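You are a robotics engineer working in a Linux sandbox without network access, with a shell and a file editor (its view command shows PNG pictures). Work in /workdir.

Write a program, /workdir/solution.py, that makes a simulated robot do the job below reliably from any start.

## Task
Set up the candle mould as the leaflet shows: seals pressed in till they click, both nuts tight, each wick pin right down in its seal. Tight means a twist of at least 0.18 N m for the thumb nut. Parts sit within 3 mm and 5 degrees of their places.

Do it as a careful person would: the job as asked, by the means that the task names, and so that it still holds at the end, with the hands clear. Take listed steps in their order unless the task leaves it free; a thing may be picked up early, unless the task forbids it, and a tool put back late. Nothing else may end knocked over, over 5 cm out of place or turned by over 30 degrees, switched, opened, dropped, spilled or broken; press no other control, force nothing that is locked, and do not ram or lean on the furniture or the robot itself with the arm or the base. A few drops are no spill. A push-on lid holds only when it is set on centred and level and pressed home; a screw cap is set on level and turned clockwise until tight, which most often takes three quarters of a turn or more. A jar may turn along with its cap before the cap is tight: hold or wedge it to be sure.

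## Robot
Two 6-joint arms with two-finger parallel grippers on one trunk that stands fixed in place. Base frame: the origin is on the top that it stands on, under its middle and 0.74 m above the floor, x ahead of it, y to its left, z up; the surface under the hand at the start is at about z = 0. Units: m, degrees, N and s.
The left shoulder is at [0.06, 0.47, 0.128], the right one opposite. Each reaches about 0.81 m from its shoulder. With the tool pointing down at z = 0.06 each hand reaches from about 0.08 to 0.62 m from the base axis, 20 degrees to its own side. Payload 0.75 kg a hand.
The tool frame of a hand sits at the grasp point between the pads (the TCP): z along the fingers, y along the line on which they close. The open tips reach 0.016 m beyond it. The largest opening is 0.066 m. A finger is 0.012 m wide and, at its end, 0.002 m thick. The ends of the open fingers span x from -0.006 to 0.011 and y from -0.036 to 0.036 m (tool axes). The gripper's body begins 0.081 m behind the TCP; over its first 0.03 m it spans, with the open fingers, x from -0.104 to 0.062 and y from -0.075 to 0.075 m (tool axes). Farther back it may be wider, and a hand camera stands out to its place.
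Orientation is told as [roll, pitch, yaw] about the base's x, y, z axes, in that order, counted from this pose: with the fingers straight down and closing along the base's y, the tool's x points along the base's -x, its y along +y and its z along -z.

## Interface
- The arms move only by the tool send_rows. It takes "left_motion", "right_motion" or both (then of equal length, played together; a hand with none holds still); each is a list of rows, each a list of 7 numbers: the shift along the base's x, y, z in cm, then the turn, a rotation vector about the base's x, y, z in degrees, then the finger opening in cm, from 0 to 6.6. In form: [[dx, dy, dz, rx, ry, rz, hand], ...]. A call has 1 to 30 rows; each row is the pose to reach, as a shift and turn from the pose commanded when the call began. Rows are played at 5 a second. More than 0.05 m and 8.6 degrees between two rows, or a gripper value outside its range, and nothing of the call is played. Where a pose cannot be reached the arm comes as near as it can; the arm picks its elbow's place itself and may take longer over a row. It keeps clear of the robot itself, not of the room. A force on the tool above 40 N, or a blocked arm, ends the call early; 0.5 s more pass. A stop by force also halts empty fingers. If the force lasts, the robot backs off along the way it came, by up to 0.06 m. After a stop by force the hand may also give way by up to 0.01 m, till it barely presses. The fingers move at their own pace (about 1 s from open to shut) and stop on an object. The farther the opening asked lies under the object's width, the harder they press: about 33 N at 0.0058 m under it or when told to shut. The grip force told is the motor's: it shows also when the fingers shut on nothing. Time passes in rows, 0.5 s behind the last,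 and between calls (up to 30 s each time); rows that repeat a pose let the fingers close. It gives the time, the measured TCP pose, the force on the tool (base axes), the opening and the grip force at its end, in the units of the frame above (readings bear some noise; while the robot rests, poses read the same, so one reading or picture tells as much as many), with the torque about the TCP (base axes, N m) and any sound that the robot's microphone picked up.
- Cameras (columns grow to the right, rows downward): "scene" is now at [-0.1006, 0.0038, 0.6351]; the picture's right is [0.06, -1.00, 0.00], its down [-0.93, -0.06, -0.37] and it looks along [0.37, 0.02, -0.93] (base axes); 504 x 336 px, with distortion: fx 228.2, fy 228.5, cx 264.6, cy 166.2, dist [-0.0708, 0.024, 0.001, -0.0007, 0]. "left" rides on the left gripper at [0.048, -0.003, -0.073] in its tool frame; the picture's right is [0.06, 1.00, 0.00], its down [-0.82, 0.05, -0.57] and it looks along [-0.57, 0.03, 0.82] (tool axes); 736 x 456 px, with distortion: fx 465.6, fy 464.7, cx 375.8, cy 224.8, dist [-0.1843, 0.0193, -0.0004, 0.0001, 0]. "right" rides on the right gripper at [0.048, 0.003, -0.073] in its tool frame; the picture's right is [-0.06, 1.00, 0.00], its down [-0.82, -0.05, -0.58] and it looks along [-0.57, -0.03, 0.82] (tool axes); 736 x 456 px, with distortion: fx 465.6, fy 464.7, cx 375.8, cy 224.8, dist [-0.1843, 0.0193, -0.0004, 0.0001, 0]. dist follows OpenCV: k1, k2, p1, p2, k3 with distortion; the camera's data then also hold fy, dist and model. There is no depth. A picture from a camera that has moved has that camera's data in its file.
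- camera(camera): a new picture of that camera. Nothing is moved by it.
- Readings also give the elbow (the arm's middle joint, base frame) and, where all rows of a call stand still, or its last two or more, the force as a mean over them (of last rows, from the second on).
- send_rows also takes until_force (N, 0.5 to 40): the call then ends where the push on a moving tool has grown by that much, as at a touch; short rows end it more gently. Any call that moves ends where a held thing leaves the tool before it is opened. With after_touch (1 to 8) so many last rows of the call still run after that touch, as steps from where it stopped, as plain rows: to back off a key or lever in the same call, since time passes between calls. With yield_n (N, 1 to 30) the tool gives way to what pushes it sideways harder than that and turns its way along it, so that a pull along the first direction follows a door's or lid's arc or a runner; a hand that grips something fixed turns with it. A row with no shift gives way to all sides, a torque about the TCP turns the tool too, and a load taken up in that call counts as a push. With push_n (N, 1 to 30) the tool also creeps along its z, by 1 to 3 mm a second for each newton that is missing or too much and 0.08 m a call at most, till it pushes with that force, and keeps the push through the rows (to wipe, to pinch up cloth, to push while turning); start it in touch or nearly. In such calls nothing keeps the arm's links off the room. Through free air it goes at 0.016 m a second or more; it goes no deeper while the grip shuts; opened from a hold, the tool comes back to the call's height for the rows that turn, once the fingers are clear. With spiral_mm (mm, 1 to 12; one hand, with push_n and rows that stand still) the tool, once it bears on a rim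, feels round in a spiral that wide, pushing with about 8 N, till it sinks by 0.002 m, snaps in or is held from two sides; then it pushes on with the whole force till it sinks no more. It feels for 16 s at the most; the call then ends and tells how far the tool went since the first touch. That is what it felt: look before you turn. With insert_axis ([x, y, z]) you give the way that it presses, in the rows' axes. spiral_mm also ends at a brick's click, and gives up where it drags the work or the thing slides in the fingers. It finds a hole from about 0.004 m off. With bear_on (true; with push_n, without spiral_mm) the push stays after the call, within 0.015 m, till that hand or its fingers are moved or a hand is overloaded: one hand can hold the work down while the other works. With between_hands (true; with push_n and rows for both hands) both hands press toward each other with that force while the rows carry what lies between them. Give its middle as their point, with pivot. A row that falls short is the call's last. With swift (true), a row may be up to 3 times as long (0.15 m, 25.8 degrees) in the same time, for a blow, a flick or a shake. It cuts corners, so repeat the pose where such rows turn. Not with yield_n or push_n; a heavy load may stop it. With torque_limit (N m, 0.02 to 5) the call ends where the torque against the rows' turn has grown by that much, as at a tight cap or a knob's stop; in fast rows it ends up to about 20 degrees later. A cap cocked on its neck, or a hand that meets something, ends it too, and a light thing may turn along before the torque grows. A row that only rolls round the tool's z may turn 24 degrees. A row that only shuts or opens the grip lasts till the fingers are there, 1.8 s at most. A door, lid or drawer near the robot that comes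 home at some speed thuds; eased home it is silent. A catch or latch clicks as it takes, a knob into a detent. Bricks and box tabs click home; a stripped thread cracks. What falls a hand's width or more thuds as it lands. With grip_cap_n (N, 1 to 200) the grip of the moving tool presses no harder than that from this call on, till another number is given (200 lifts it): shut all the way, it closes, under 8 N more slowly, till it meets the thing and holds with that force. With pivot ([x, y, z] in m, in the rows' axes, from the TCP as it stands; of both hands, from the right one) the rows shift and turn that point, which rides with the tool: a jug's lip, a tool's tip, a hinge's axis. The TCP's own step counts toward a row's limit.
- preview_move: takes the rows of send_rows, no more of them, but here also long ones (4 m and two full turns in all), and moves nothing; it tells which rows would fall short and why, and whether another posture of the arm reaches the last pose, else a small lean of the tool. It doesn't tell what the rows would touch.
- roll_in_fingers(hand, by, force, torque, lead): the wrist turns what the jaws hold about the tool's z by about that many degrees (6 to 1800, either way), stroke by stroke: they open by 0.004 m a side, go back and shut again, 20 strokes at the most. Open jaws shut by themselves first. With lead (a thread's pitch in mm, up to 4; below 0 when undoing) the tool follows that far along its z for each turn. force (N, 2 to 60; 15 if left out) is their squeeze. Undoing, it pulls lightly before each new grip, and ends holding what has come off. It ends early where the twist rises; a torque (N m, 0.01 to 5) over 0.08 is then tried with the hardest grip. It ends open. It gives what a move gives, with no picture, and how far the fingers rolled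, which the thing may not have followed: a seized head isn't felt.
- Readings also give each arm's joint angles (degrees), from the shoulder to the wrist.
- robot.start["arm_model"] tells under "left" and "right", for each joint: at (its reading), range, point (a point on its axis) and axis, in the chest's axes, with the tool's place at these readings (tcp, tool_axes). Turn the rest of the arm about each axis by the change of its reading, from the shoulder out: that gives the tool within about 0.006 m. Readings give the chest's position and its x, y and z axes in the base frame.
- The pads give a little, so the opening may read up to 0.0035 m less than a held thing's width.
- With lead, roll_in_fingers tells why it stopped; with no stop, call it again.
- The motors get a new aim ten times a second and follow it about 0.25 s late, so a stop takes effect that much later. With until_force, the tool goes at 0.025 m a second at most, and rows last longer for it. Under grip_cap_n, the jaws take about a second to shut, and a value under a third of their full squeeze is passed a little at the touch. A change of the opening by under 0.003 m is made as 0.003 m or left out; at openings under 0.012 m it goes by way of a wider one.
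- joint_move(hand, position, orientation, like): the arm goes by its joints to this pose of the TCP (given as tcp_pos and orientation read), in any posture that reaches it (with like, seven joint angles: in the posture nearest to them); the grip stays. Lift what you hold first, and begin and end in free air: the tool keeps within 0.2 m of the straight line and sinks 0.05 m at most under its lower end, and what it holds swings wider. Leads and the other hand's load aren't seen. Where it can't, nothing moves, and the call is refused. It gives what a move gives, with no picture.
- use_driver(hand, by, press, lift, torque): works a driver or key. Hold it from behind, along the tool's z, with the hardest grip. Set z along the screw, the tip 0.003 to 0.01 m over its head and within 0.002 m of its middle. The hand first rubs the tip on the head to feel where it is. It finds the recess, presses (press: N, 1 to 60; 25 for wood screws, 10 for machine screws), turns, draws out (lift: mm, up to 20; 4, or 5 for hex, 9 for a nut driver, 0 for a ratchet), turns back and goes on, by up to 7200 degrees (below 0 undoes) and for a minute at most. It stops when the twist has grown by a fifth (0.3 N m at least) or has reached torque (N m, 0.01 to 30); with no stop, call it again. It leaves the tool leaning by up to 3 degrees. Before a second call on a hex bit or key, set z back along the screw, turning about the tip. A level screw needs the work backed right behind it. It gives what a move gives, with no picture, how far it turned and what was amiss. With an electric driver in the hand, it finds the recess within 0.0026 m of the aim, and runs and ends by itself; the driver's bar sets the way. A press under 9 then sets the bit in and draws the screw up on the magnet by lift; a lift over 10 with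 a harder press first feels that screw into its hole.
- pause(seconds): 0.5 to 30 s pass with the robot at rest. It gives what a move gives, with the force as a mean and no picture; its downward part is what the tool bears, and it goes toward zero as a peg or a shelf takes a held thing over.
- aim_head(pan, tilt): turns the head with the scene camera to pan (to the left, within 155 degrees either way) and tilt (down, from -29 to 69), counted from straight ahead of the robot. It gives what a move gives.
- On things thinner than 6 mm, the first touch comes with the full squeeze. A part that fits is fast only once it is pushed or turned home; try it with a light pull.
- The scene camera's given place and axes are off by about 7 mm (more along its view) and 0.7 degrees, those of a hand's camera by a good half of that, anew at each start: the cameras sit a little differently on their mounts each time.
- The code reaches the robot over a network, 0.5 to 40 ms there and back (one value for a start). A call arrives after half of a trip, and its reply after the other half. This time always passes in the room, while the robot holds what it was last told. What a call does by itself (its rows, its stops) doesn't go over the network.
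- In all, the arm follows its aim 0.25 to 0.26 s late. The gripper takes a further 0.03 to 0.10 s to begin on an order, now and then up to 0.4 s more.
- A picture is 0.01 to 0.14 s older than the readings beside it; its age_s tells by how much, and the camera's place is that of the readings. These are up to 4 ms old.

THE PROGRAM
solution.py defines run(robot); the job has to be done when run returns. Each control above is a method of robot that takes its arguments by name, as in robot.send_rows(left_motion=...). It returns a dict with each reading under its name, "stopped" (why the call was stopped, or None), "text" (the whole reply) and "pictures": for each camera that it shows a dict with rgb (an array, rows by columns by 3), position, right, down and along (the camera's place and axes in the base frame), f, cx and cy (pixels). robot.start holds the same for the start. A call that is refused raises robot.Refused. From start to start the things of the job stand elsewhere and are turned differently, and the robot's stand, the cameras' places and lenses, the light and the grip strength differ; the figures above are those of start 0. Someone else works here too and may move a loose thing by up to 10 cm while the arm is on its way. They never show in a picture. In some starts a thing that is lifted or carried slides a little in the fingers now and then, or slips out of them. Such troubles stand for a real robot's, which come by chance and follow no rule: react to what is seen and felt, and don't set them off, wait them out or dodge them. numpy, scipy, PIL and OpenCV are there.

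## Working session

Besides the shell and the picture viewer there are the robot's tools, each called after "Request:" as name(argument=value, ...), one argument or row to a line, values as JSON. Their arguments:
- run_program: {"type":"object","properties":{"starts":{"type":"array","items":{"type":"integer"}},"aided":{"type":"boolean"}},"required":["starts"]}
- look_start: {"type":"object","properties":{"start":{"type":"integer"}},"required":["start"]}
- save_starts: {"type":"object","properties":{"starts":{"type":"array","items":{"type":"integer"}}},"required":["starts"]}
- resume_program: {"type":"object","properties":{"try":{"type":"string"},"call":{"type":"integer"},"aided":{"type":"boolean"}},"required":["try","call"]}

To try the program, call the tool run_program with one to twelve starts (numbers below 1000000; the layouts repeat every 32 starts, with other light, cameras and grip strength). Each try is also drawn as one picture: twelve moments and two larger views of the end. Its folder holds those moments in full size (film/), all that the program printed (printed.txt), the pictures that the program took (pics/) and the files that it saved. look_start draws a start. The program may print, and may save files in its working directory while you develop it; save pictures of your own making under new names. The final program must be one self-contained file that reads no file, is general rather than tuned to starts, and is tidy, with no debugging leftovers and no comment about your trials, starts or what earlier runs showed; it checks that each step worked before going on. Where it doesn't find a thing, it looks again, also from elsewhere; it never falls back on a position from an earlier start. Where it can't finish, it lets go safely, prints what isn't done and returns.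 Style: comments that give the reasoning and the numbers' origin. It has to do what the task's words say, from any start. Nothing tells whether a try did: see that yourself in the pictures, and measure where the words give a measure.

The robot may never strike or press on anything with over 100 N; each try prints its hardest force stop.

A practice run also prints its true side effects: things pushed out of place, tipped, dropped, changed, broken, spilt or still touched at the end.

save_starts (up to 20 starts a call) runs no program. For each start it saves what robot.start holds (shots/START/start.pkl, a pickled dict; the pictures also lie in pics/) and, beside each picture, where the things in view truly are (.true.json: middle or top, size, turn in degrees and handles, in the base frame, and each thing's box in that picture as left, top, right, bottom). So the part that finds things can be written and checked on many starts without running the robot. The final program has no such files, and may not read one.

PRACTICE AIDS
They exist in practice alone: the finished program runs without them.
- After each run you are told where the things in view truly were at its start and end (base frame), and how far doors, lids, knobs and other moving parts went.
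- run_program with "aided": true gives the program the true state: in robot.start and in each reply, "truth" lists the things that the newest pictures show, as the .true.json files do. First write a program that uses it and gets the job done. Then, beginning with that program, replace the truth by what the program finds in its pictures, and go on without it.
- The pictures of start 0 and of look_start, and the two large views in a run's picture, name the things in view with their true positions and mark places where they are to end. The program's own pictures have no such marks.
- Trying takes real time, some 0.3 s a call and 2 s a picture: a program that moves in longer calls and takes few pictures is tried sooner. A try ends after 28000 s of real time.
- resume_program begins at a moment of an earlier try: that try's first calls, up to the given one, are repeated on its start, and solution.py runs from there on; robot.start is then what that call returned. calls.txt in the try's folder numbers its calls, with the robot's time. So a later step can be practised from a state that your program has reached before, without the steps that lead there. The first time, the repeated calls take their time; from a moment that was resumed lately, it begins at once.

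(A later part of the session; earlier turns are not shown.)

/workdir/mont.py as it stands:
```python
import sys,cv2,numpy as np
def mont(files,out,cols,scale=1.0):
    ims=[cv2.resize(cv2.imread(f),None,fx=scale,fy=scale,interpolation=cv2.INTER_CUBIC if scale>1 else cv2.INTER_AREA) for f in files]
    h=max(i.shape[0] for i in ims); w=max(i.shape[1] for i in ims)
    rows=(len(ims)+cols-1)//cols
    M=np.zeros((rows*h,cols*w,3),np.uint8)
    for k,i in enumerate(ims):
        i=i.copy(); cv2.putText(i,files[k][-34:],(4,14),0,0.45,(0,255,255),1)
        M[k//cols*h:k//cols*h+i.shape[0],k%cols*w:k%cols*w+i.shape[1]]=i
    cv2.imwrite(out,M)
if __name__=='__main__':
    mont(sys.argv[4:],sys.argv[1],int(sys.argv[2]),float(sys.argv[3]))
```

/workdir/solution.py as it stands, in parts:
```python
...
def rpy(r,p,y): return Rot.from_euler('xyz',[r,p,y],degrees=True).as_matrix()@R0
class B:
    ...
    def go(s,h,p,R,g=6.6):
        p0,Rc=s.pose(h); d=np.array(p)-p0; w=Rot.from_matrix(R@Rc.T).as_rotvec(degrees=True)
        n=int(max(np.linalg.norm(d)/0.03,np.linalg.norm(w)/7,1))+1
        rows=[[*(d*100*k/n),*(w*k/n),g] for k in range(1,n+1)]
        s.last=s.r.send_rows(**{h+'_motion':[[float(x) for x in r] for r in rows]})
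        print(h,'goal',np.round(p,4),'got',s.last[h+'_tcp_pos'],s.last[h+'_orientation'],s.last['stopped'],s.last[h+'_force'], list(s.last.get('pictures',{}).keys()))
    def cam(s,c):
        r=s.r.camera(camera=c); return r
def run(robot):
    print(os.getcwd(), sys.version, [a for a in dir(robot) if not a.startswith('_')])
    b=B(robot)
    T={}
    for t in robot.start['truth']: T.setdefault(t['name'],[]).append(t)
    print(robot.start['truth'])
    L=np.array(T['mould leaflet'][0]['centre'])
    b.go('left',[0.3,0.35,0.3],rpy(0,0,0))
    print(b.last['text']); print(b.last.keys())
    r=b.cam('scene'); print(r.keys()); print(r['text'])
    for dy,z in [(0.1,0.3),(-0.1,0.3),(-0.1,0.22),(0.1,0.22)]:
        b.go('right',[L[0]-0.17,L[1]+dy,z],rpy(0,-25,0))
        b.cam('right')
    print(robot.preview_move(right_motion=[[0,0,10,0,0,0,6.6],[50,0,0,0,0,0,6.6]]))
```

```bash
cd /workdir; ls runs/004_start5; python3 - <<'E'
import json,pickle,numpy as np
import cv2
al={}
for s in range(32):
    th={}
    for c in ['scene','left','right']:
        for t in json.load(open(f'/workdir/shots/{s}/pics/000_{c}.true.json'))['things']:
            th[(t['name'],tuple(t['centre']))]=t
    d=pickle.load(open(f'/workdir/shots/{s}/start.pkl','rb'))
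    line=f"{s:2d} "
    for n in ['mould base','mould leaflet','pouring pan','wick bridge']:
        l=[t for t in th.values() if t['name']==n]
        line+= f"{n[-6:]} {l[0]['centre'][0]:.3f} {l[0]['centre'][1]:6.3f} {l[0]['yaw']:5.0f} | " if l else ' '*27+'| '
    l=[t for t in th.values() if t['name']=='wick pin']
    line+=str([t['centre'][:2] for t in l][1:2])+str(d['arm_model']['left']['point'][1])+str(d['pictures']['scene']['position'])
    print(line)
    for t in th.values(): al.setdefault(t['name'],[]).append(t['centre'][:2]+[t['yaw']])
for n,v in al.items():
    v=np.array(v); print(n,len(v),v.min(0),v.max(0))
E
python3 mont.py v/b.png 4 1 $(for i in $(seq 16 31); do echo shots/$i/pics/000_scene.png; done)
```

```text
film
film.png
pics
printed.txt
solution.py
 0                            | eaflet 0.484 -0.054   -95 | ng pan 0.030 -0.262   -29 | bridge 0.176 -0.350   -90 | [[0.336, 0.24]][0.06, 0.47, 0.0][-0.1006  0.0038  0.6351]
 1 d base 0.305 -0.030   -90 | eaflet 0.619 -0.033   -91 | ng pan 0.094 -0.236    21 | bridge 0.300 -0.361  -104 | [[0.436, 0.24]][0.06, 0.47, 0.0][-0.0864 -0.0137  0.6486]
 2 d base 0.305  0.020   -90 | eaflet 0.581  0.062   -91 | ng pan 0.147 -0.234   -27 | bridge 0.316 -0.240   -84 | [[0.436, 0.29]][0.06, 0.47, 0.0][-0.09    0.0031  0.6438]
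 3 d base 0.305 -0.030   -90 | eaflet 0.604  0.032   -89 | ng pan 0.093 -0.201   -63 | bridge 0.332 -0.279   -75 | [[0.436, 0.24]][0.06, 0.47, 0.0][-0.0921 -0.0009  0.6418]
 4 d base 0.305 -0.030   -90 | eaflet 0.525 -0.053   -88 | ng pan 0.262 -0.337   -86 | bridge 0.345 -0.310   -90 | [[0.436, 0.24]][0.06, 0.47, 0.0][-0.0907 -0.0009  0.6431]
 5                            |                            | ng pan 0.161  0.027    95 | bridge 0.283 -0.297   -82 | [[0.436, 0.24]][0.06, 0.47, 0.0][-0.0829  0.011   0.6522]
 6 d base 0.305 -0.030   -90 | eaflet 0.595 -0.023   -92 | ng pan 0.428 -0.055    96 | bridge 0.275 -0.308   -89 | [[0.436, 0.24]][0.06, 0.47, 0.0][-0.0777  0.0012  0.658 ]
 7                            |                            | ng pan 0.234 -0.180   105 | bridge 0.336 -0.195   -94 | [[0.436, 0.34]][0.06, 0.47, 0.0][-0.0945  0.008   0.6402]
 8 d base 0.305 -0.030   -90 | eaflet 0.628 -0.087   -89 | ng pan 0.084 -0.168  -133 | bridge 0.240 -0.321   -90 | [[0.436, 0.24]][0.06, 0.47, 0.0][-0.0957 -0.0053  0.639 ]
 9                            |                            | ng pan 0.130 -0.040   106 | bridge 0.243 -0.259   -92 | [[0.436, 0.29]][0.06, 0.47, 0.0][-0.0856  0.01    0.649 ]
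10 d base 0.305 -0.030   -90 | eaflet 0.590 -0.070   -90 | ng pan 0.100 -0.214   111 | bridge 0.355 -0.297   -82 | [[0.436, 0.24]][0.06, 0.47, 0.0][-0.0842 -0.0144  0.6513]
11 d base 0.305 -0.030   -90 | eaflet 0.618 -0.030   -90 | ng pan 0.146 -0.211   106 | bridge 0.333 -0.331  -106 | [[0.436, 0.24]][0.06, 0.47, 0.0][-0.0834  0.0039  0.6508]
12 d base 0.305 -0.030   -90 | eaflet 0.597  0.044   -86 | ng pan 0.424 -0.014   -81 | bridge 0.386 -0.294   -97 | [[0.436, 0.24]][0.06, 0.47, 0.0][-8.060e-02 -4.000e-04  6.541e-01]
13 d base 0.305 -0.030   -90 | eaflet 0.589  0.052   -91 | ng pan 0.111 -0.202   120 | bridge 0.319 -0.309  -114 | [[0.436, 0.24]][0.06, 0.47, 0.0][-0.0895 -0.0149  0.6457]
14 d base 0.305  0.020   -90 | eaflet 0.589  0.048   -86 | ng pan 0.248 -0.289  -109 | bridge 0.378 -0.166   -89 | [[0.436, 0.29]][0.06, 0.47, 0.0][-0.0896  0.0034  0.6443]
15 d base 0.305 -0.030   -90 | eaflet 0.612  0.050   -91 | ng pan 0.131 -0.137   -66 | bridge 0.254 -0.342  -102 | [[0.436, 0.24]][0.06, 0.47, 0.0][-0.0951 -0.007   0.6396]
16 d base 0.255  0.020   -90 | eaflet 0.566  0.026   -93 | ng pan 0.069 -0.254    59 | bridge 0.314 -0.265   -96 | [[0.386, 0.29]][0.06, 0.47, 0.0][-0.0968 -0.0021  0.6379]
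17 d base 0.305  0.020   -90 | eaflet 0.608 -0.063   -95 | ng pan 0.094 -0.226    42 | bridge 0.301 -0.275  -110 | [[0.436, 0.29]][0.06, 0.47, 0.0][-0.0942  0.0075  0.6403]
18 d base 0.255 -0.030   -90 | eaflet 0.542  0.006   -84 | ng pan 0.070 -0.142  -168 | bridge 0.277 -0.274   -98 | [[0.386, 0.24]][0.06, 0.47, 0.0][-0.102  -0.0105  0.6346]
19 d base 0.305 -0.030   -90 | eaflet 0.584 -0.006   -89 | ng pan 0.151 -0.268   -66 | bridge 0.331 -0.296   -93 | [[0.436, 0.24]][0.06, 0.47, 0.0][-0.0946 -0.0051  0.6398]
20 d base 0.305 -0.030   -90 | eaflet 0.587 -0.016   -86 | ng pan 0.174 -0.274   103 | bridge 0.317 -0.297   -66 | [[0.436, 0.24]][0.06, 0.47, 0.0][-0.0806 -0.0035  0.6541]
21 d base 0.305  0.070   -90 | eaflet 0.599  0.104   -88 | ng pan 0.224 -0.216  -112 | bridge 0.325 -0.179   -93 | [[0.436, 0.34]][0.06, 0.47, 0.0][-0.087   0.0049  0.647 ]
22 d base 0.305 -0.030   -90 | eaflet 0.613 -0.021   -86 | ng pan 0.170 -0.203   -83 | bridge 0.382 -0.335   -94 | [[0.436, 0.24]][0.06, 0.47, 0.0][-0.0869  0.0026  0.647 ]
23 d base 0.305 -0.030   -90 | eaflet 0.613 -0.045   -92 | ng pan 0.419 -0.380    83 | bridge 0.287 -0.274   -65 | [[0.436, 0.24]][0.06, 0.47, 0.0][-0.0798  0.002   0.6551]
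24 d base 0.305 -0.030   -90 | eaflet 0.592 -0.042   -88 | ng pan 0.181 -0.268   -52 | bridge 0.330 -0.285   -83 | [[0.436, 0.24]][0.06, 0.47, 0.0][-0.0817  0.0087  0.6442]
25                            |                            | ng pan 0.128  0.047  -104 | bridge 0.293 -0.182   -65 | [[0.436, 0.34]][0.06, 0.47, 0.0][-0.0868  0.0256  0.6519]
26 d base 0.305  0.070   -90 | eaflet 0.607  0.047   -90 | ng pan 0.200 -0.268    26 | bridge 0.423 -0.241   -62 | [[0.436, 0.34]][0.06, 0.47, 0.0][-0.0889  0.0043  0.645 ]
27 d base 0.305  0.070   -90 | eaflet 0.594  0.171   -89 | ng pan 0.192 -0.236   -95 | bridge 0.382 -0.232   -86 | [[0.436, 0.34]][0.06, 0.47, 0.0][-0.0805  0.0128  0.6555]
28 d base 0.305 -0.030   -90 | eaflet 0.625  0.001   -91 | ng pan 0.117 -0.100  -103 | bridge 0.265 -0.307  -121 | [[0.436, 0.24]][0.06, 0.47, 0.0][-8.97e-02 -5.00e-04  6.44e-01]
29 d base 0.305  0.070   -90 | eaflet 0.576  0.177   -90 | ng pan 0.107 -0.246   -75 | bridge 0.303 -0.215   -99 | [[0.436, 0.34]][0.06, 0.47, 0.0][-0.0886  0.0055  0.6454]
30 d base 0.305 -0.030   -90 | eaflet 0.581  0.014   -85 | ng pan 0.113 -0.246    -8 | bridge 0.266 -0.352   -87 | [[0.436, 0.24]][0.06, 0.47, 0.0][-0.0897 -0.0077  0.6445]
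31 d base 0.305 -0.030   -90 | eaflet 0.596 -0.066   -88 | ng pan 0.138 -0.206  -136 | bridge 0.387 -0.322   -90 | [[0.436, 0.24]][0.06, 0.47, 0.0][-0.0868 -0.0132  0.6482]
small mould tube 32 [ 1.00e-01 -1.07e-01 -1.68e+02] [  0.506   0.466 173.   ]
medium mould tube 32 [ 1.18e-01 -6.70e-02 -1.69e+02] [  0.538   0.461 152.   ]
large mould tube 32 [ 5.6e-02 -3.2e-02 -1.8e+02] [  0.54    0.508 174.   ]
pouring pan 32 [ 3.00e-02 -3.80e-01 -1.68e+02] [4.28e-01 4.70e-02 1.20e+02]
wick bridge 32 [   0.176   -0.361 -121.   ] [  0.423  -0.166 -62.   ]
wick pin 96 [  0.336   0.194 -90.   ] [  0.436   0.385 -90.   ]
small seal 32 [ 6.00e-02  9.90e-02 -1.55e+02] [  0.424   0.347 161.   ]
medium seal 32 [-3.00e-03  2.02e-01 -1.64e+02] [  0.443   0.535 176.   ]
large seal 32 [ 1.01e-01 -2.60e-02 -1.67e+02] [  0.465   0.248 171.   ]
thumb nut 64 [   0.275   -0.404 -178.   ] [5.43e-01 4.50e-02 1.71e+02]
amber pane 4 [ 0.285 -0.608  0.   ] [ 0.385 -0.51   0.   ]
mould leaflet 28 [ 4.84e-01 -8.70e-02 -9.50e+01] [  0.628   0.177 -84.   ]
mould base 27 [ 2.55e-01 -3.00e-02 -9.00e+01] [ 3.05e-01  7.00e-02 -9.00e+01]
grooved post 16 [ 0.255 -0.607 90.   ] [ 0.255 -0.461 90.   ]
```

View /workdir/v/b.png

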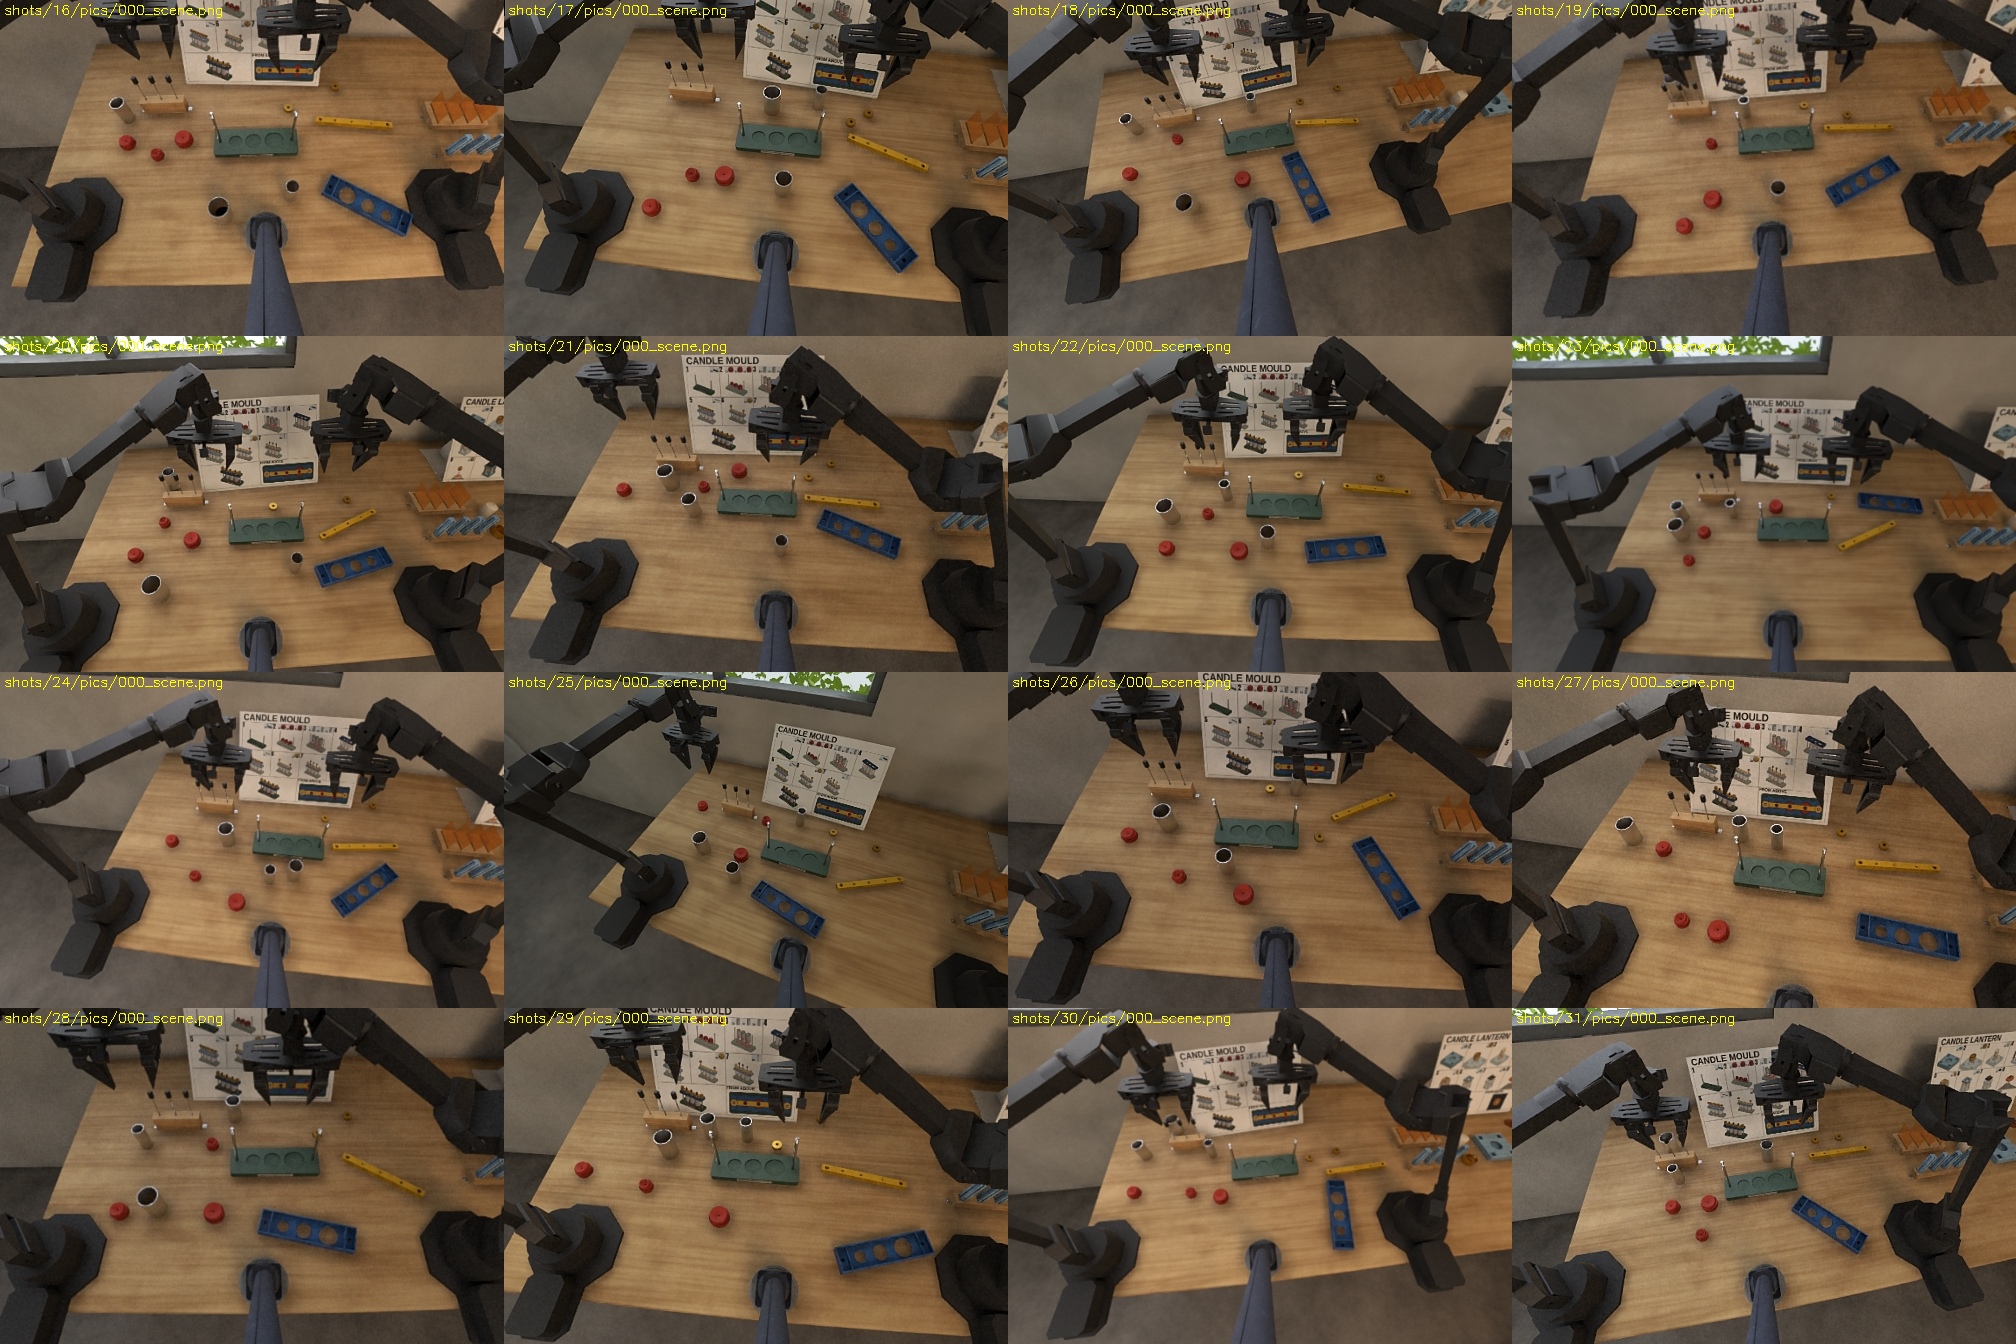

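```bash
cd /workdir; python3 - <<'E'
s=open('solution.py').read()
i=s.index('def run(robot)')
s=s[:i]+'''def run(robot):
    print(os.getcwd(), os.listdir('.'), sys.version, [a for a in dir(robot) if not a.startswith('_')])
    b=B(robot)
    L=np.array([0.604,0.032])
    b.go('left',[0.3,0.35,0.3],rpy(0,0,0))
    print(b.last['text'][:1500]); print(b.last.keys())
    r=b.cam('scene'); print(r.keys()); print(r['text'][:600])
    for dx,dy,z in [(-0.2,0.0,0.3),(-0.13,0.1,0.3),(-0.13,-0.1,0.3),(-0.17,-0.1,0.2),(-0.17,0.1,0.2),(-0.17,0,0.2)]:
        b.go('right',[L[0]+dx,L[1]+dy,z],rpy(0,-20,0))
        b.cam('right')
    print(robot.preview_move(right_motion=[[0,0,10,0,0,0,6.6],[50,0,0,0,0,0,6.6]]))
'''
open('solution.py','w').write(s)
E
```

```text
(no output)
```

Request:
run_program(
  starts=[3],
)

```text
start 3: the program ran to its end; ended at 9 s after 15 calls; force stops 0; side effects: none; picture: runs/005_start3/film.png
truly, at the start (base frame, m): small mould tube middle [0.186, -0.037, 0.038], turned 42.0 degrees; medium mould tube middle [0.362, 0.322, 0.038], turned -71.0 degrees; large mould tube middle [0.504, 0.338, 0.038], turned -180.0 degrees; pouring pan middle [0.093, -0.201, 0.011], turned -63.0 degrees; wick bridge middle [0.332, -0.279, 0.008], turned -75.0 degrees; wick pin middle [0.436, 0.284, 0.072], turned -90.0 degrees; wick pin middle [0.436, 0.24, 0.072], turned -90.0 degrees; wick pin middle [0.436, 0.194, 0.072], turned -90.0 degrees; small seal middle [0.366, 0.173, 0.014], turned -88.0 degrees; medium seal middle [0.278, 0.397, 0.014], turned 4.0 degrees; large seal middle [0.257, 0.154, 0.014], turned 137.0 degrees; thumb nut middle [0.432, -0.175, 0.008], turned 72.0 degrees; thumb nut middle [0.407, -0.365, 0.008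], turned -162.0 degrees; mould base middle [0.305, -0.03, 0.076], turned -90.0 degrees; mould leaflet middle [0.604, 0.032, 0.133], turned -89.0 degrees
truly, at the end (base frame, m): small mould tube middle [0.186, -0.037, 0.038], turned 42.0 degrees; medium mould tube middle [0.362, 0.322, 0.038], turned -71.0 degrees; large mould tube middle [0.504, 0.338, 0.038], turned -180.0 degrees; pouring pan middle [0.093, -0.201, 0.011], turned -63.0 degrees; wick bridge middle [0.332, -0.279, 0.008], turned -75.0 degrees; wick pin middle [0.436, 0.284, 0.072], turned -90.0 degrees; wick pin middle [0.436, 0.24, 0.072], turned -90.0 degrees; wick pin middle [0.436, 0.194, 0.072], turned -90.0 degrees; small seal middle [0.366, 0.173, 0.014], turned -88.0 degrees; medium seal middle [0.278, 0.397, 0.014], turned 4.0 degrees; large seal middle [0.257, 0.154, 0.014], turned 137.0 degrees; thumb nut middle [0.432, -0.175, 0.008], turned 72.0 degrees; mould leaflet middle [0.604, 0.032, 0.133], turned -89.0 degrees; mould base middle [0.305, -0.03, 0.076], turned -90.0 degrees
/workdir/runs/005_start3 ['.link', 'solution.py', 'printed.txt', 'pics'] 3.13.15 (main, Aug  5 2026, 12:25:43) [GCC 15.3.0] ['Refused', 'start']
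left goal [0.3  0.35 0.3 ] got [0.3039, 0.3507, 0.3027] [-0.3, 0.0, -0.2] None [7.8, -3.3, 6.0] []
time: 2.4
left_tcp_pos: [0.3039, 0.3507, 0.3027]
left_orientation: [-0.3, 0.0, -0.2]
left_force: [7.8, -3.3, 6.0]
left_torque: [-0.05, -0.37, 0.04]
left_opening: 0.066
left_grip_force: 0.0
left_joint angles: [25.9, -15.1, 0.0, 91.8, 0.3, 103.3, 25.7]
left_elbow: [0.041, 0.4789, 0.4331]
right_tcp_pos: [0.3183, -0.1514, 0.2483]
right_orientation: [-0.6, 0.7, 0.3]
right_force: [-0.5, 0.2, -0.5]
right_torque: [-0.03, -0.06, 0.01]
right_opening: 0.066
right_grip_force: 0.1
right_joint angles: [50.9, 11.0, 0.0, 72.0, 0.2, 97.9, 50.6]
right_elbow: [0.133, -0.3801, 0.4111]
left joints allow a turn about the tool's z of: [200.0, -150.0]
chest position: [0.0, 0.0001, 0.1278]
chest axes: [[1.0, 0.0, 0.0], [0.0, 1.0, 0.0], [0.0, 0.0, 1.0]]
head pan, tilt: [-0.7, 62.2]
dict_keys(['stopped', 'text', 'time', 'left_tcp_pos', 'left_orientation', 'left_force', 'left_torque', 'left_opening', 'left_grip_force', 'left_joint angles', 'left_elbow', 'right_tcp_pos', 'right_orientation', 'right_force', 'right_torque', 'right_opening', 'right_grip_force', 'right_joint angles', 'right_elbow', "left joints allow a turn about the tool's z of", 'chest position', 'chest axes', 'head pan, tilt', 'pictures'])
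dict_keys(['stopped', 'text', 'taken', 'pictures'])
taken
right goal [0.404 0.032 0.3  ] got [0.3645, -0.0517, 0.2756] [-0.2, -10.4, 0.3] None [-7.3, -10.5, -6.5] []
right goal [0.474 0.132 0.3  ] got [0.3654, -0.0515, 0.2757] [-0.1, -10.5, 0.2] None [-4.4, -8.3, -4.6] []
right goal [ 0.474 -0.068  0.3  ] got [0.3683, -0.0517, 0.2757] [-0.3, -10.9, 0.4] None [-2.3, -3.3, -0.2] []
right goal [ 0.434 -0.068  0.2  ] got [0.4339, -0.0662, 0.1865] [-1.0, -18.9, 0.6] None [14.5, 18.9, 5.4] []
right goal [0.434 0.132 0.2  ] got [0.4336, -0.0169, 0.2046] [0.4, -20.2, -0.2] None [-5.7, -7.1, -1.4] []
right goal [0.434 0.032 0.2  ] got [0.4338, -0.0165, 0.203] [0.3, -20.2, -0.3] None [-3.4, -5.3, -0.3] []
{'stopped': None, 'text': 'right hand would fall short: row 1, 2 (row 1: the arm is stretched; short by 0.097 m and 0.0 degrees; no clear posture reaches the last pose from here)', 'right hand would fall short': 'row 1, 2 (row 1: the arm is stretched; short by 0.097 m and 0.0 degrees; no clear posture reaches the last pose from here)', 'pictures': {}}
```

```bash
cd /workdir; ls runs/005_start3 runs/005_start3/pics; cat runs/005_start3/calls.txt | cut -c1-200; python3 - <<'E'
import cv2,glob,numpy as np
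f=sorted(glob.glob('/workdir/runs/005_start3/pics/*right.png'))[1:]
ims=[cv2.imread(x)[::-1,::-1] for x in f]
cv2.imwrite('/workdir/v/a.png',np.vstack([np.hstack(ims[0:2]),np.hstack(ims[2:4]),np.hstack(ims[4:6])]))
E
```

```text
runs/005_start3:
calls.txt
film
film.png
pics
printed.txt
solution.py

runs/005_start3/pics:
000_left.json
000_left.png
000_right.json
000_right.png
000_scene.json
000_scene.png
002_scene.json
002_scene.png
004_right.json
004_right.png
006_right.json
006_right.png
008_right.json
008_right.png
010_right.json
010_right.png
013_right.json
013_right.png
015_right.json
015_right.png
1 2.4 s send_rows
2 2.4 s camera
3 3.9 s send_rows
4 3.9 s camera
5 4.6 s send_rows
6 4.7 s camera
7 5.4 s send_rows
8 5.4 s camera
9 6.8 s send_rows
10 6.8 s camera
11 7.9 s send_rows
12 7.9 s camera
13 8.7 s send_rows
14 8.7 s camera
15 8.7 s preview_move
```

View /workdir/v/a.png

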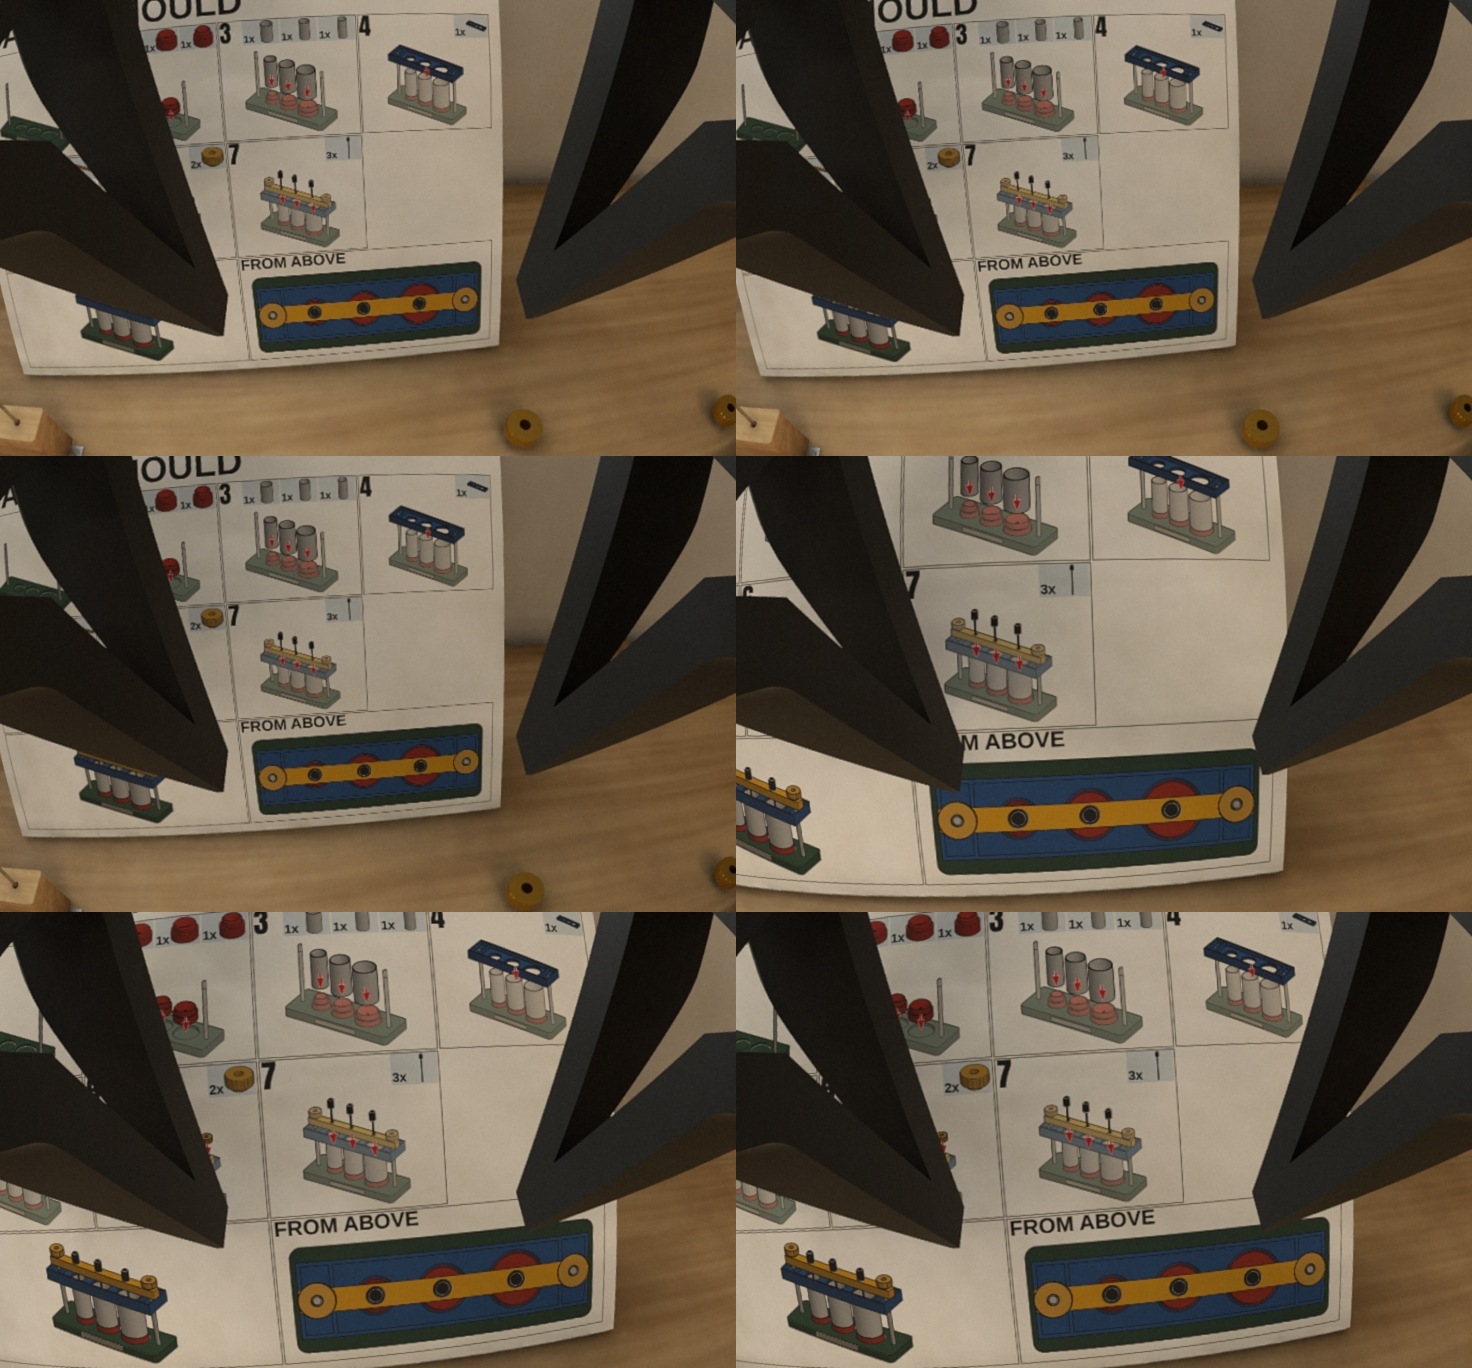

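```bash
mkdir -p /workdir/dev && cd /workdir && cat > dev/explib.py <<'E'
import numpy as np, pickle, time
from scipy.spatial.transform import Rotation as Rot
R0=np.diag([-1.,1,-1])
def rpy(r,p,y): return Rot.from_euler('xyz',[r,p,y],degrees=True).as_matrix()@R0
def torpy(R): return Rot.from_matrix(R@R0).as_euler('xyz',degrees=True)
CAM=np.array([0.048,0,-0.073]); ALONG=np.array([-0.574,0,0.819])
class B:
    def __init__(s,robot):
        s.r=robot; s.last=robot.start; s.log=[('start',{},robot.start,None)]
        s.cmd={h:s.pose(h) for h in('left','right')}; s.g={h:6.6 for h in('left','right')}
    def pose(s,h): return np.array(s.last[h+'_tcp_pos']), rpy(*s.last[h+'_orientation'])
    def call(s,name,**k):
        r=getattr(s.r,name)(**k)
        if 'left_tcp_pos' in r: s.last=r
        s.log.append((name,k,r,dict(s.cmd)))
        return r
    def jm(s,h,p,R):
        s.cmd[h]=(np.array(p,float),R)
        r=s.call('joint_move',hand=h,position=[float(x) for x in p],orientation=[float(x) for x in torpy(R)])
        s.say(h)
    def say(s,h):
        p,R=s.cmd[h]; l=s.last
        print(len(s.log)-1,h,'cmd',np.round(p,4),np.round(torpy(R),1),'err',np.round((np.array(l[h+'_tcp_pos'])-p)*1000,1),l[h+'_orientation'],l['stopped'],l[h+'_force'],l[h+'_opening'],l.get('sound',''))
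    def go(s,h,p,R=None,g=None,step=0.03,hold=0,**k):
        p0,Rc=s.cmd[h]
        if R is None: R=Rc
        if g is not None: s.g[h]=g
        d=np.array(p)-p0; w=Rot.from_matrix(R@Rc.T).as_rotvec(degrees=True)
        n=int(max(np.linalg.norm(d)/step,np.linalg.norm(w)/7))+1
        if n+hold>30:
            s.go(h,p0+d/2,Rot.from_rotvec(w/2,degrees=True).as_matrix()@Rc,step=step); return s.go(h,p,R,step=step,hold=hold,**k)
        rows=[[*(d*100*i/n),*(w*i/n),s.g[h]] for i in list(range(1,n+1))+[n]*hold]
        s.cmd[h]=(np.array(p,float),R)
        r=s.call('send_rows',**{h+'_motion':[[float(x) for x in r] for r in rows]},**k)
        s.say(h); return r
    def look(s,h,pt,R,dist):
        p=np.array(pt)-R@(CAM+ALONG*dist)
        s.go(h,p,R); return s.cam(h)
    def cam(s,c): return s.call('camera',camera=c)
    def save(s): pickle.dump(s.log,open('log.pkl','wb'))
def run(robot):
    b=B(robot); t=time.time()
    try: exp(b)
    finally: b.save(); print('real',time.time()-t)
E
cat > dev/e1.py <<'E'
def exp(b):
    b.jm('left',[0.3,0.3,0.25],rpy(0,0,0)); b.jm('right',[0.3,-0.3,0.25],rpy(0,0,0))
    # seals
    b.look('left',[0.278,0.397,0.014],rpy(0,0,0),0.16)
    b.look('left',[0.278,0.397,0.014],rpy(0,-25,0),0.14)
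    b.go('left',[0.25,0.3,0.2],rpy(0,0,0))
    b.look('left',[0.362,0.322,0.06],rpy(0,0,0),0.17)
    b.look('left',[0.436,0.24,0.09],rpy(0,0,0),0.22)
    b.go('left',[0.25,0.2,0.22],rpy(0,0,0))
    b.look('left',[0.305,0.03,0.04],rpy(0,0,-40),0.25)
    b.look('left',[0.305,0.07,0.14],rpy(0,0,-40),0.14)
    b.go('left',[0.3,0.3,0.25],rpy(0,0,0))
    b.look('right',[0.332,-0.279,0.01],rpy(0,0,15),0.22)
    b.look('right',[0.332,-0.279,0.01],rpy(0,30,15),0.22)
    b.look('right',[0.432,-0.175,0.01],rpy(0,0,20),0.14)
    b.look('right',[0.432,-0.175,0.01],rpy(0,-20,20),0.14)
    b.go('right',[0.3,-0.25,0.22],rpy(0,0,20))
    b.look('right',[0.305,-0.03,0.03],rpy(0,0,30),0.28)
    b.go('right',[0.2,-0.25,0.2],rpy(0,0,20))
    b.look('right',[0.093,-0.201,0.01],rpy(0,20,27),0.24)
    b.look('right',[0.093,-0.201,0.01],rpy(0,0,27),0.22)
    b.go('right',[0.3,-0.25,0.22],rpy(0,0,0))
    b.cam('scene')
E
cat dev/explib.py dev/e1.py > solution.py
```

```text
(no output)
```

Request:
run_program(
  starts=[3],
  aided=true,
)

```text
start 3: the program ran to its end; ended at 34 s after 35 calls; force stops 0; side effects: none; picture: runs/006_start3/film.png
truly, at the start (base frame, m): small mould tube middle [0.186, -0.037, 0.038], turned 42.0 degrees; medium mould tube middle [0.362, 0.322, 0.038], turned -71.0 degrees; large mould tube middle [0.504, 0.338, 0.038], turned -180.0 degrees; pouring pan middle [0.093, -0.201, 0.011], turned -63.0 degrees; wick bridge middle [0.332, -0.279, 0.008], turned -75.0 degrees; wick pin middle [0.436, 0.284, 0.072], turned -90.0 degrees; wick pin middle [0.436, 0.24, 0.072], turned -90.0 degrees; wick pin middle [0.436, 0.194, 0.072], turned -90.0 degrees; small seal middle [0.366, 0.173, 0.014], turned -88.0 degrees; medium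 seal middle [0.278, 0.397, 0.014], turned 4.0 degrees; large seal middle [0.257, 0.154, 0.014], turned 137.0 degrees; thumb nut middle [0.432, -0.175, 0.008], turned 72.0 degrees; thumb nut middle [0.407, -0.365, 0.008], turned -162.0 degrees; mould base middle [0.305, -0.03, 0.076], turned -90.0 degrees; mould leaflet middle [0.604, 0.032, 0.133], turned -89.0 degrees
truly, at the end (base frame, m): small mould tube middle [0.186, -0.037, 0.038], turned 42.0 degrees; medium mould tube middle [0.362, 0.322, 0.038], turned -71.0 degrees; large mould tube middle [0.504, 0.338, 0.038], turned -180.0 degrees; pouring pan middle [0.093, -0.201, 0.011], turned -63.0 degrees; wick bridge middle [0.332, -0.279, 0.008], turned -75.0 degrees; wick pin middle [0.436, 0.284, 0.072], turned -90.0 degrees; wick pin middle [0.436, 0.24, 0.072], turned -90.0 degrees; wick pin middle [0.436, 0.194, 0.072], turned -90.0 degrees; small seal middle [0.366, 0.173, 0.014], turned -88.0 degrees; medium seal middle [0.278, 0.397, 0.014], turned 4.0 degrees; large seal middle [0.257, 0.154, 0.014], turned 137.0 degrees; thumb nut middle [0.432, -0.175, 0.008], turned 72.0 degrees; thumb nut middle [0.407, -0.365, 0.008], turned -162.0 degrees; mould base middle [0.305, -0.03, 0.076], turned -90.0 degrees; amber pane middle [0.385, -0.56, 0.044], turned 0.0 degrees; grooved post middle [0.255, -0.561, 0.055], turned 90.0 degrees
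1 left cmd [0.3  0.3  0.25] [0. 0. 0.] err [ 1.  -1.9 -5.4] [0.6, 0.9, -0.3] None [7.5, -5.5, 6.1] 0.066 
2 right cmd [ 0.3  -0.3   0.25] [0. 0. 0.] err [ 0.3  1.5 -5.1] [-0.7, 0.9, -0.2] None [8.2, 5.6, 5.4] 0.066 
3 left cmd [0.2342 0.397  0.072 ] [0. 0. 0.] err [-1.2  1.  -1.9] [0.3, 0.6, 0.1] None [4.7, -3.2, 2.4] 0.066 
5 left cmd [0.2311 0.397  0.0381] [  0. -25.   0.] err [-0.9  3.1  0.8] [0.1, -22.6, 0.4] None [6.0, -3.3, 0.3] 0.066 
7 left cmd [0.25 0.3  0.2 ] [0. 0. 0.] err [-0.9  1.2 -2.9] [0.7, 1.7, 0.1] None [-4.9, 4.6, -5.4] 0.066 
8 left cmd [0.3124 0.322  0.1262] [0. 0. 0.] err [-1.4  1.4  2.8] [0.2, 1.9, -0.1] None [1.8, -0.9, 5.1] 0.066 
10 left cmd [0.3577 0.24   0.1972] [0. 0. 0.] err [-3.3  4.9 -4.1] [0.5, 2.2, -0.1] None [-7.5, 5.0, -4.6] 0.066 
12 left cmd [0.25 0.2  0.22] [0. 0. 0.] err [ 2.3  0.7 -3.3] [0.8, 2.2, -0.1] None [7.3, -9.0, 1.8] 0.066 
13 left cmd [0.2318 0.0914 0.1717] [  0.   0. -40.] err [-1.5  2.9 -6.4] [0.4, 3.1, -39.7] None [-5.6, 10.0, -1.6] 0.066 
15 left cmd [0.2802 0.0908 0.1817] [  0.   0. -40.] err [-0.7  1.4 -5.8] [0.2, 2.7, -39.7] None [-6.9, 10.7, -4.4] 0.066 
17 left cmd [0.3  0.3  0.25] [0. 0. 0.] err [ 0.  -3.8 -4.3] [0.5, 2.2, -0.2] None [8.1, -6.1, 4.4] 0.066 
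18 right cmd [ 0.2564 -0.2993  0.1172] [ 0.  0. 15.] err [ 0.2 -0.8  1.2] [-0.2, 0.5, 14.5] None [1.5, 0.4, 4.4] 0.066 
20 right cmd [ 0.3183 -0.2827  0.142 ] [-0. 30. 15.] err [-3.7 -2.5 -4. ] [-0.4, 30.3, 14.8] None [-8.6, -3.7, -1.3] 0.066 
22 right cmd [ 0.4016 -0.1861  0.0517] [ 0.  0. 20.] err [-3.2 -4.4 -5. ] [-0.4, 1.4, 19.8] None [-7.8, -6.2, 1.7] 0.066 
24 right cmd [ 0.39   -0.1903  0.0381] [  0. -20.  20.] err [ -1.   -3.2 -12.9] [-0.5, -18.1, 20.1] None [8.7, 8.1, -3.5] 0.066 
26 right cmd [ 0.3  -0.25  0.22] [ 0.  0. 20.] err [  0.5   0.5 -12.3] [-0.8, 1.7, 20.0] None [0.1, 1.9, -5.6] 0.066 
27 right cmd [ 0.2074 -0.0864  0.1863] [ 0.  0. 30.] err [-4.3 -2.9 -6.9] [-0.6, 1.0, 30.1] None [-3.0, -10.1, -4.3] 0.066 
29 right cmd [ 0.2  -0.25  0.2 ] [ 0.  0. 20.] err [-3.3  0.7 -2.8] [-0.4, 0.6, 20.2] None [5.6, 8.1, 1.2] 0.066 
30 right cmd [ 0.0555 -0.2201  0.1568] [-0. 20. 27.] err [15.2 -2.8  2.9] [-0.5, 18.1, 26.5] None [0.3, 0.7, 6.3] 0.066 
32 right cmd [ 0.0233 -0.2365  0.1172] [ 0.  0. 27.] err [47.3 13.6 42.4] [-0.5, 18.2, 26.5] None [1.4, 0.5, 4.8] 0.066 
34 right cmd [ 0.3  -0.25  0.22] [0. 0. 0.] err [43.2 11.5 38. ] [-0.8, 18.9, -0.5] None [-9.7, -6.0, -6.5] 0.066 
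real 50.025397300720215
```

```bash
cd /workdir; cat > sheet.py <<'E'
import sys,cv2,numpy as np,pickle
def pics(run):
    log=pickle.load(open(f'/workdir/runs/{run}/log.pkl','rb'))
    out=[]
    for i,e in enumerate(log):
        for c,p in (e[2].get('pictures') or {}).items():
            if i>0: out.append((i,c,p,e[2]))
    return out
def sheet(ims,cols,out,scale=1):
    ims=[cv2.resize(i,None,fx=scale,fy=scale,interpolation=cv2.INTER_CUBIC if scale>1 else cv2.INTER_AREA) if scale!=1 else i for i in ims]
    h=max(i.shape[0] for i in ims); w=max(i.shape[1] for i in ims); rows=(len(ims)+cols-1)//cols
    M=np.zeros((rows*h,cols*w,3),np.uint8)
    for k,i in enumerate(ims): M[k//cols*h:k//cols*h+i.shape[0],k%cols*w:k%cols*w+i.shape[1]]=i
    cv2.imwrite(out,M)
if __name__=='__main__':
    run,out,cols=sys.argv[1:4]; sel=[int(x) for x in sys.argv[4:]]
    ims=[]
    for i,c,p,r in pics(run):
        if sel and i not in sel: continue
        im=p['rgb'][:,:,::-1]
        if c!='scene': im=im[::-1,::-1]
        im=np.ascontiguousarray((255*(im/255.)**0.75).astype(np.uint8)); cv2.putText(im,f'{i} {c}',(4,14),0,0.5,(0,255,255),1); ims.append(im)
    sheet(ims,int(cols),out)
E
python3 sheet.py 006_start3 v/a.png 2 4 6 9 11 14 16;python3 sheet.py 006_start3 v/b.png 2 19 21 23 25 28 31
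```

```text
(no output)
```

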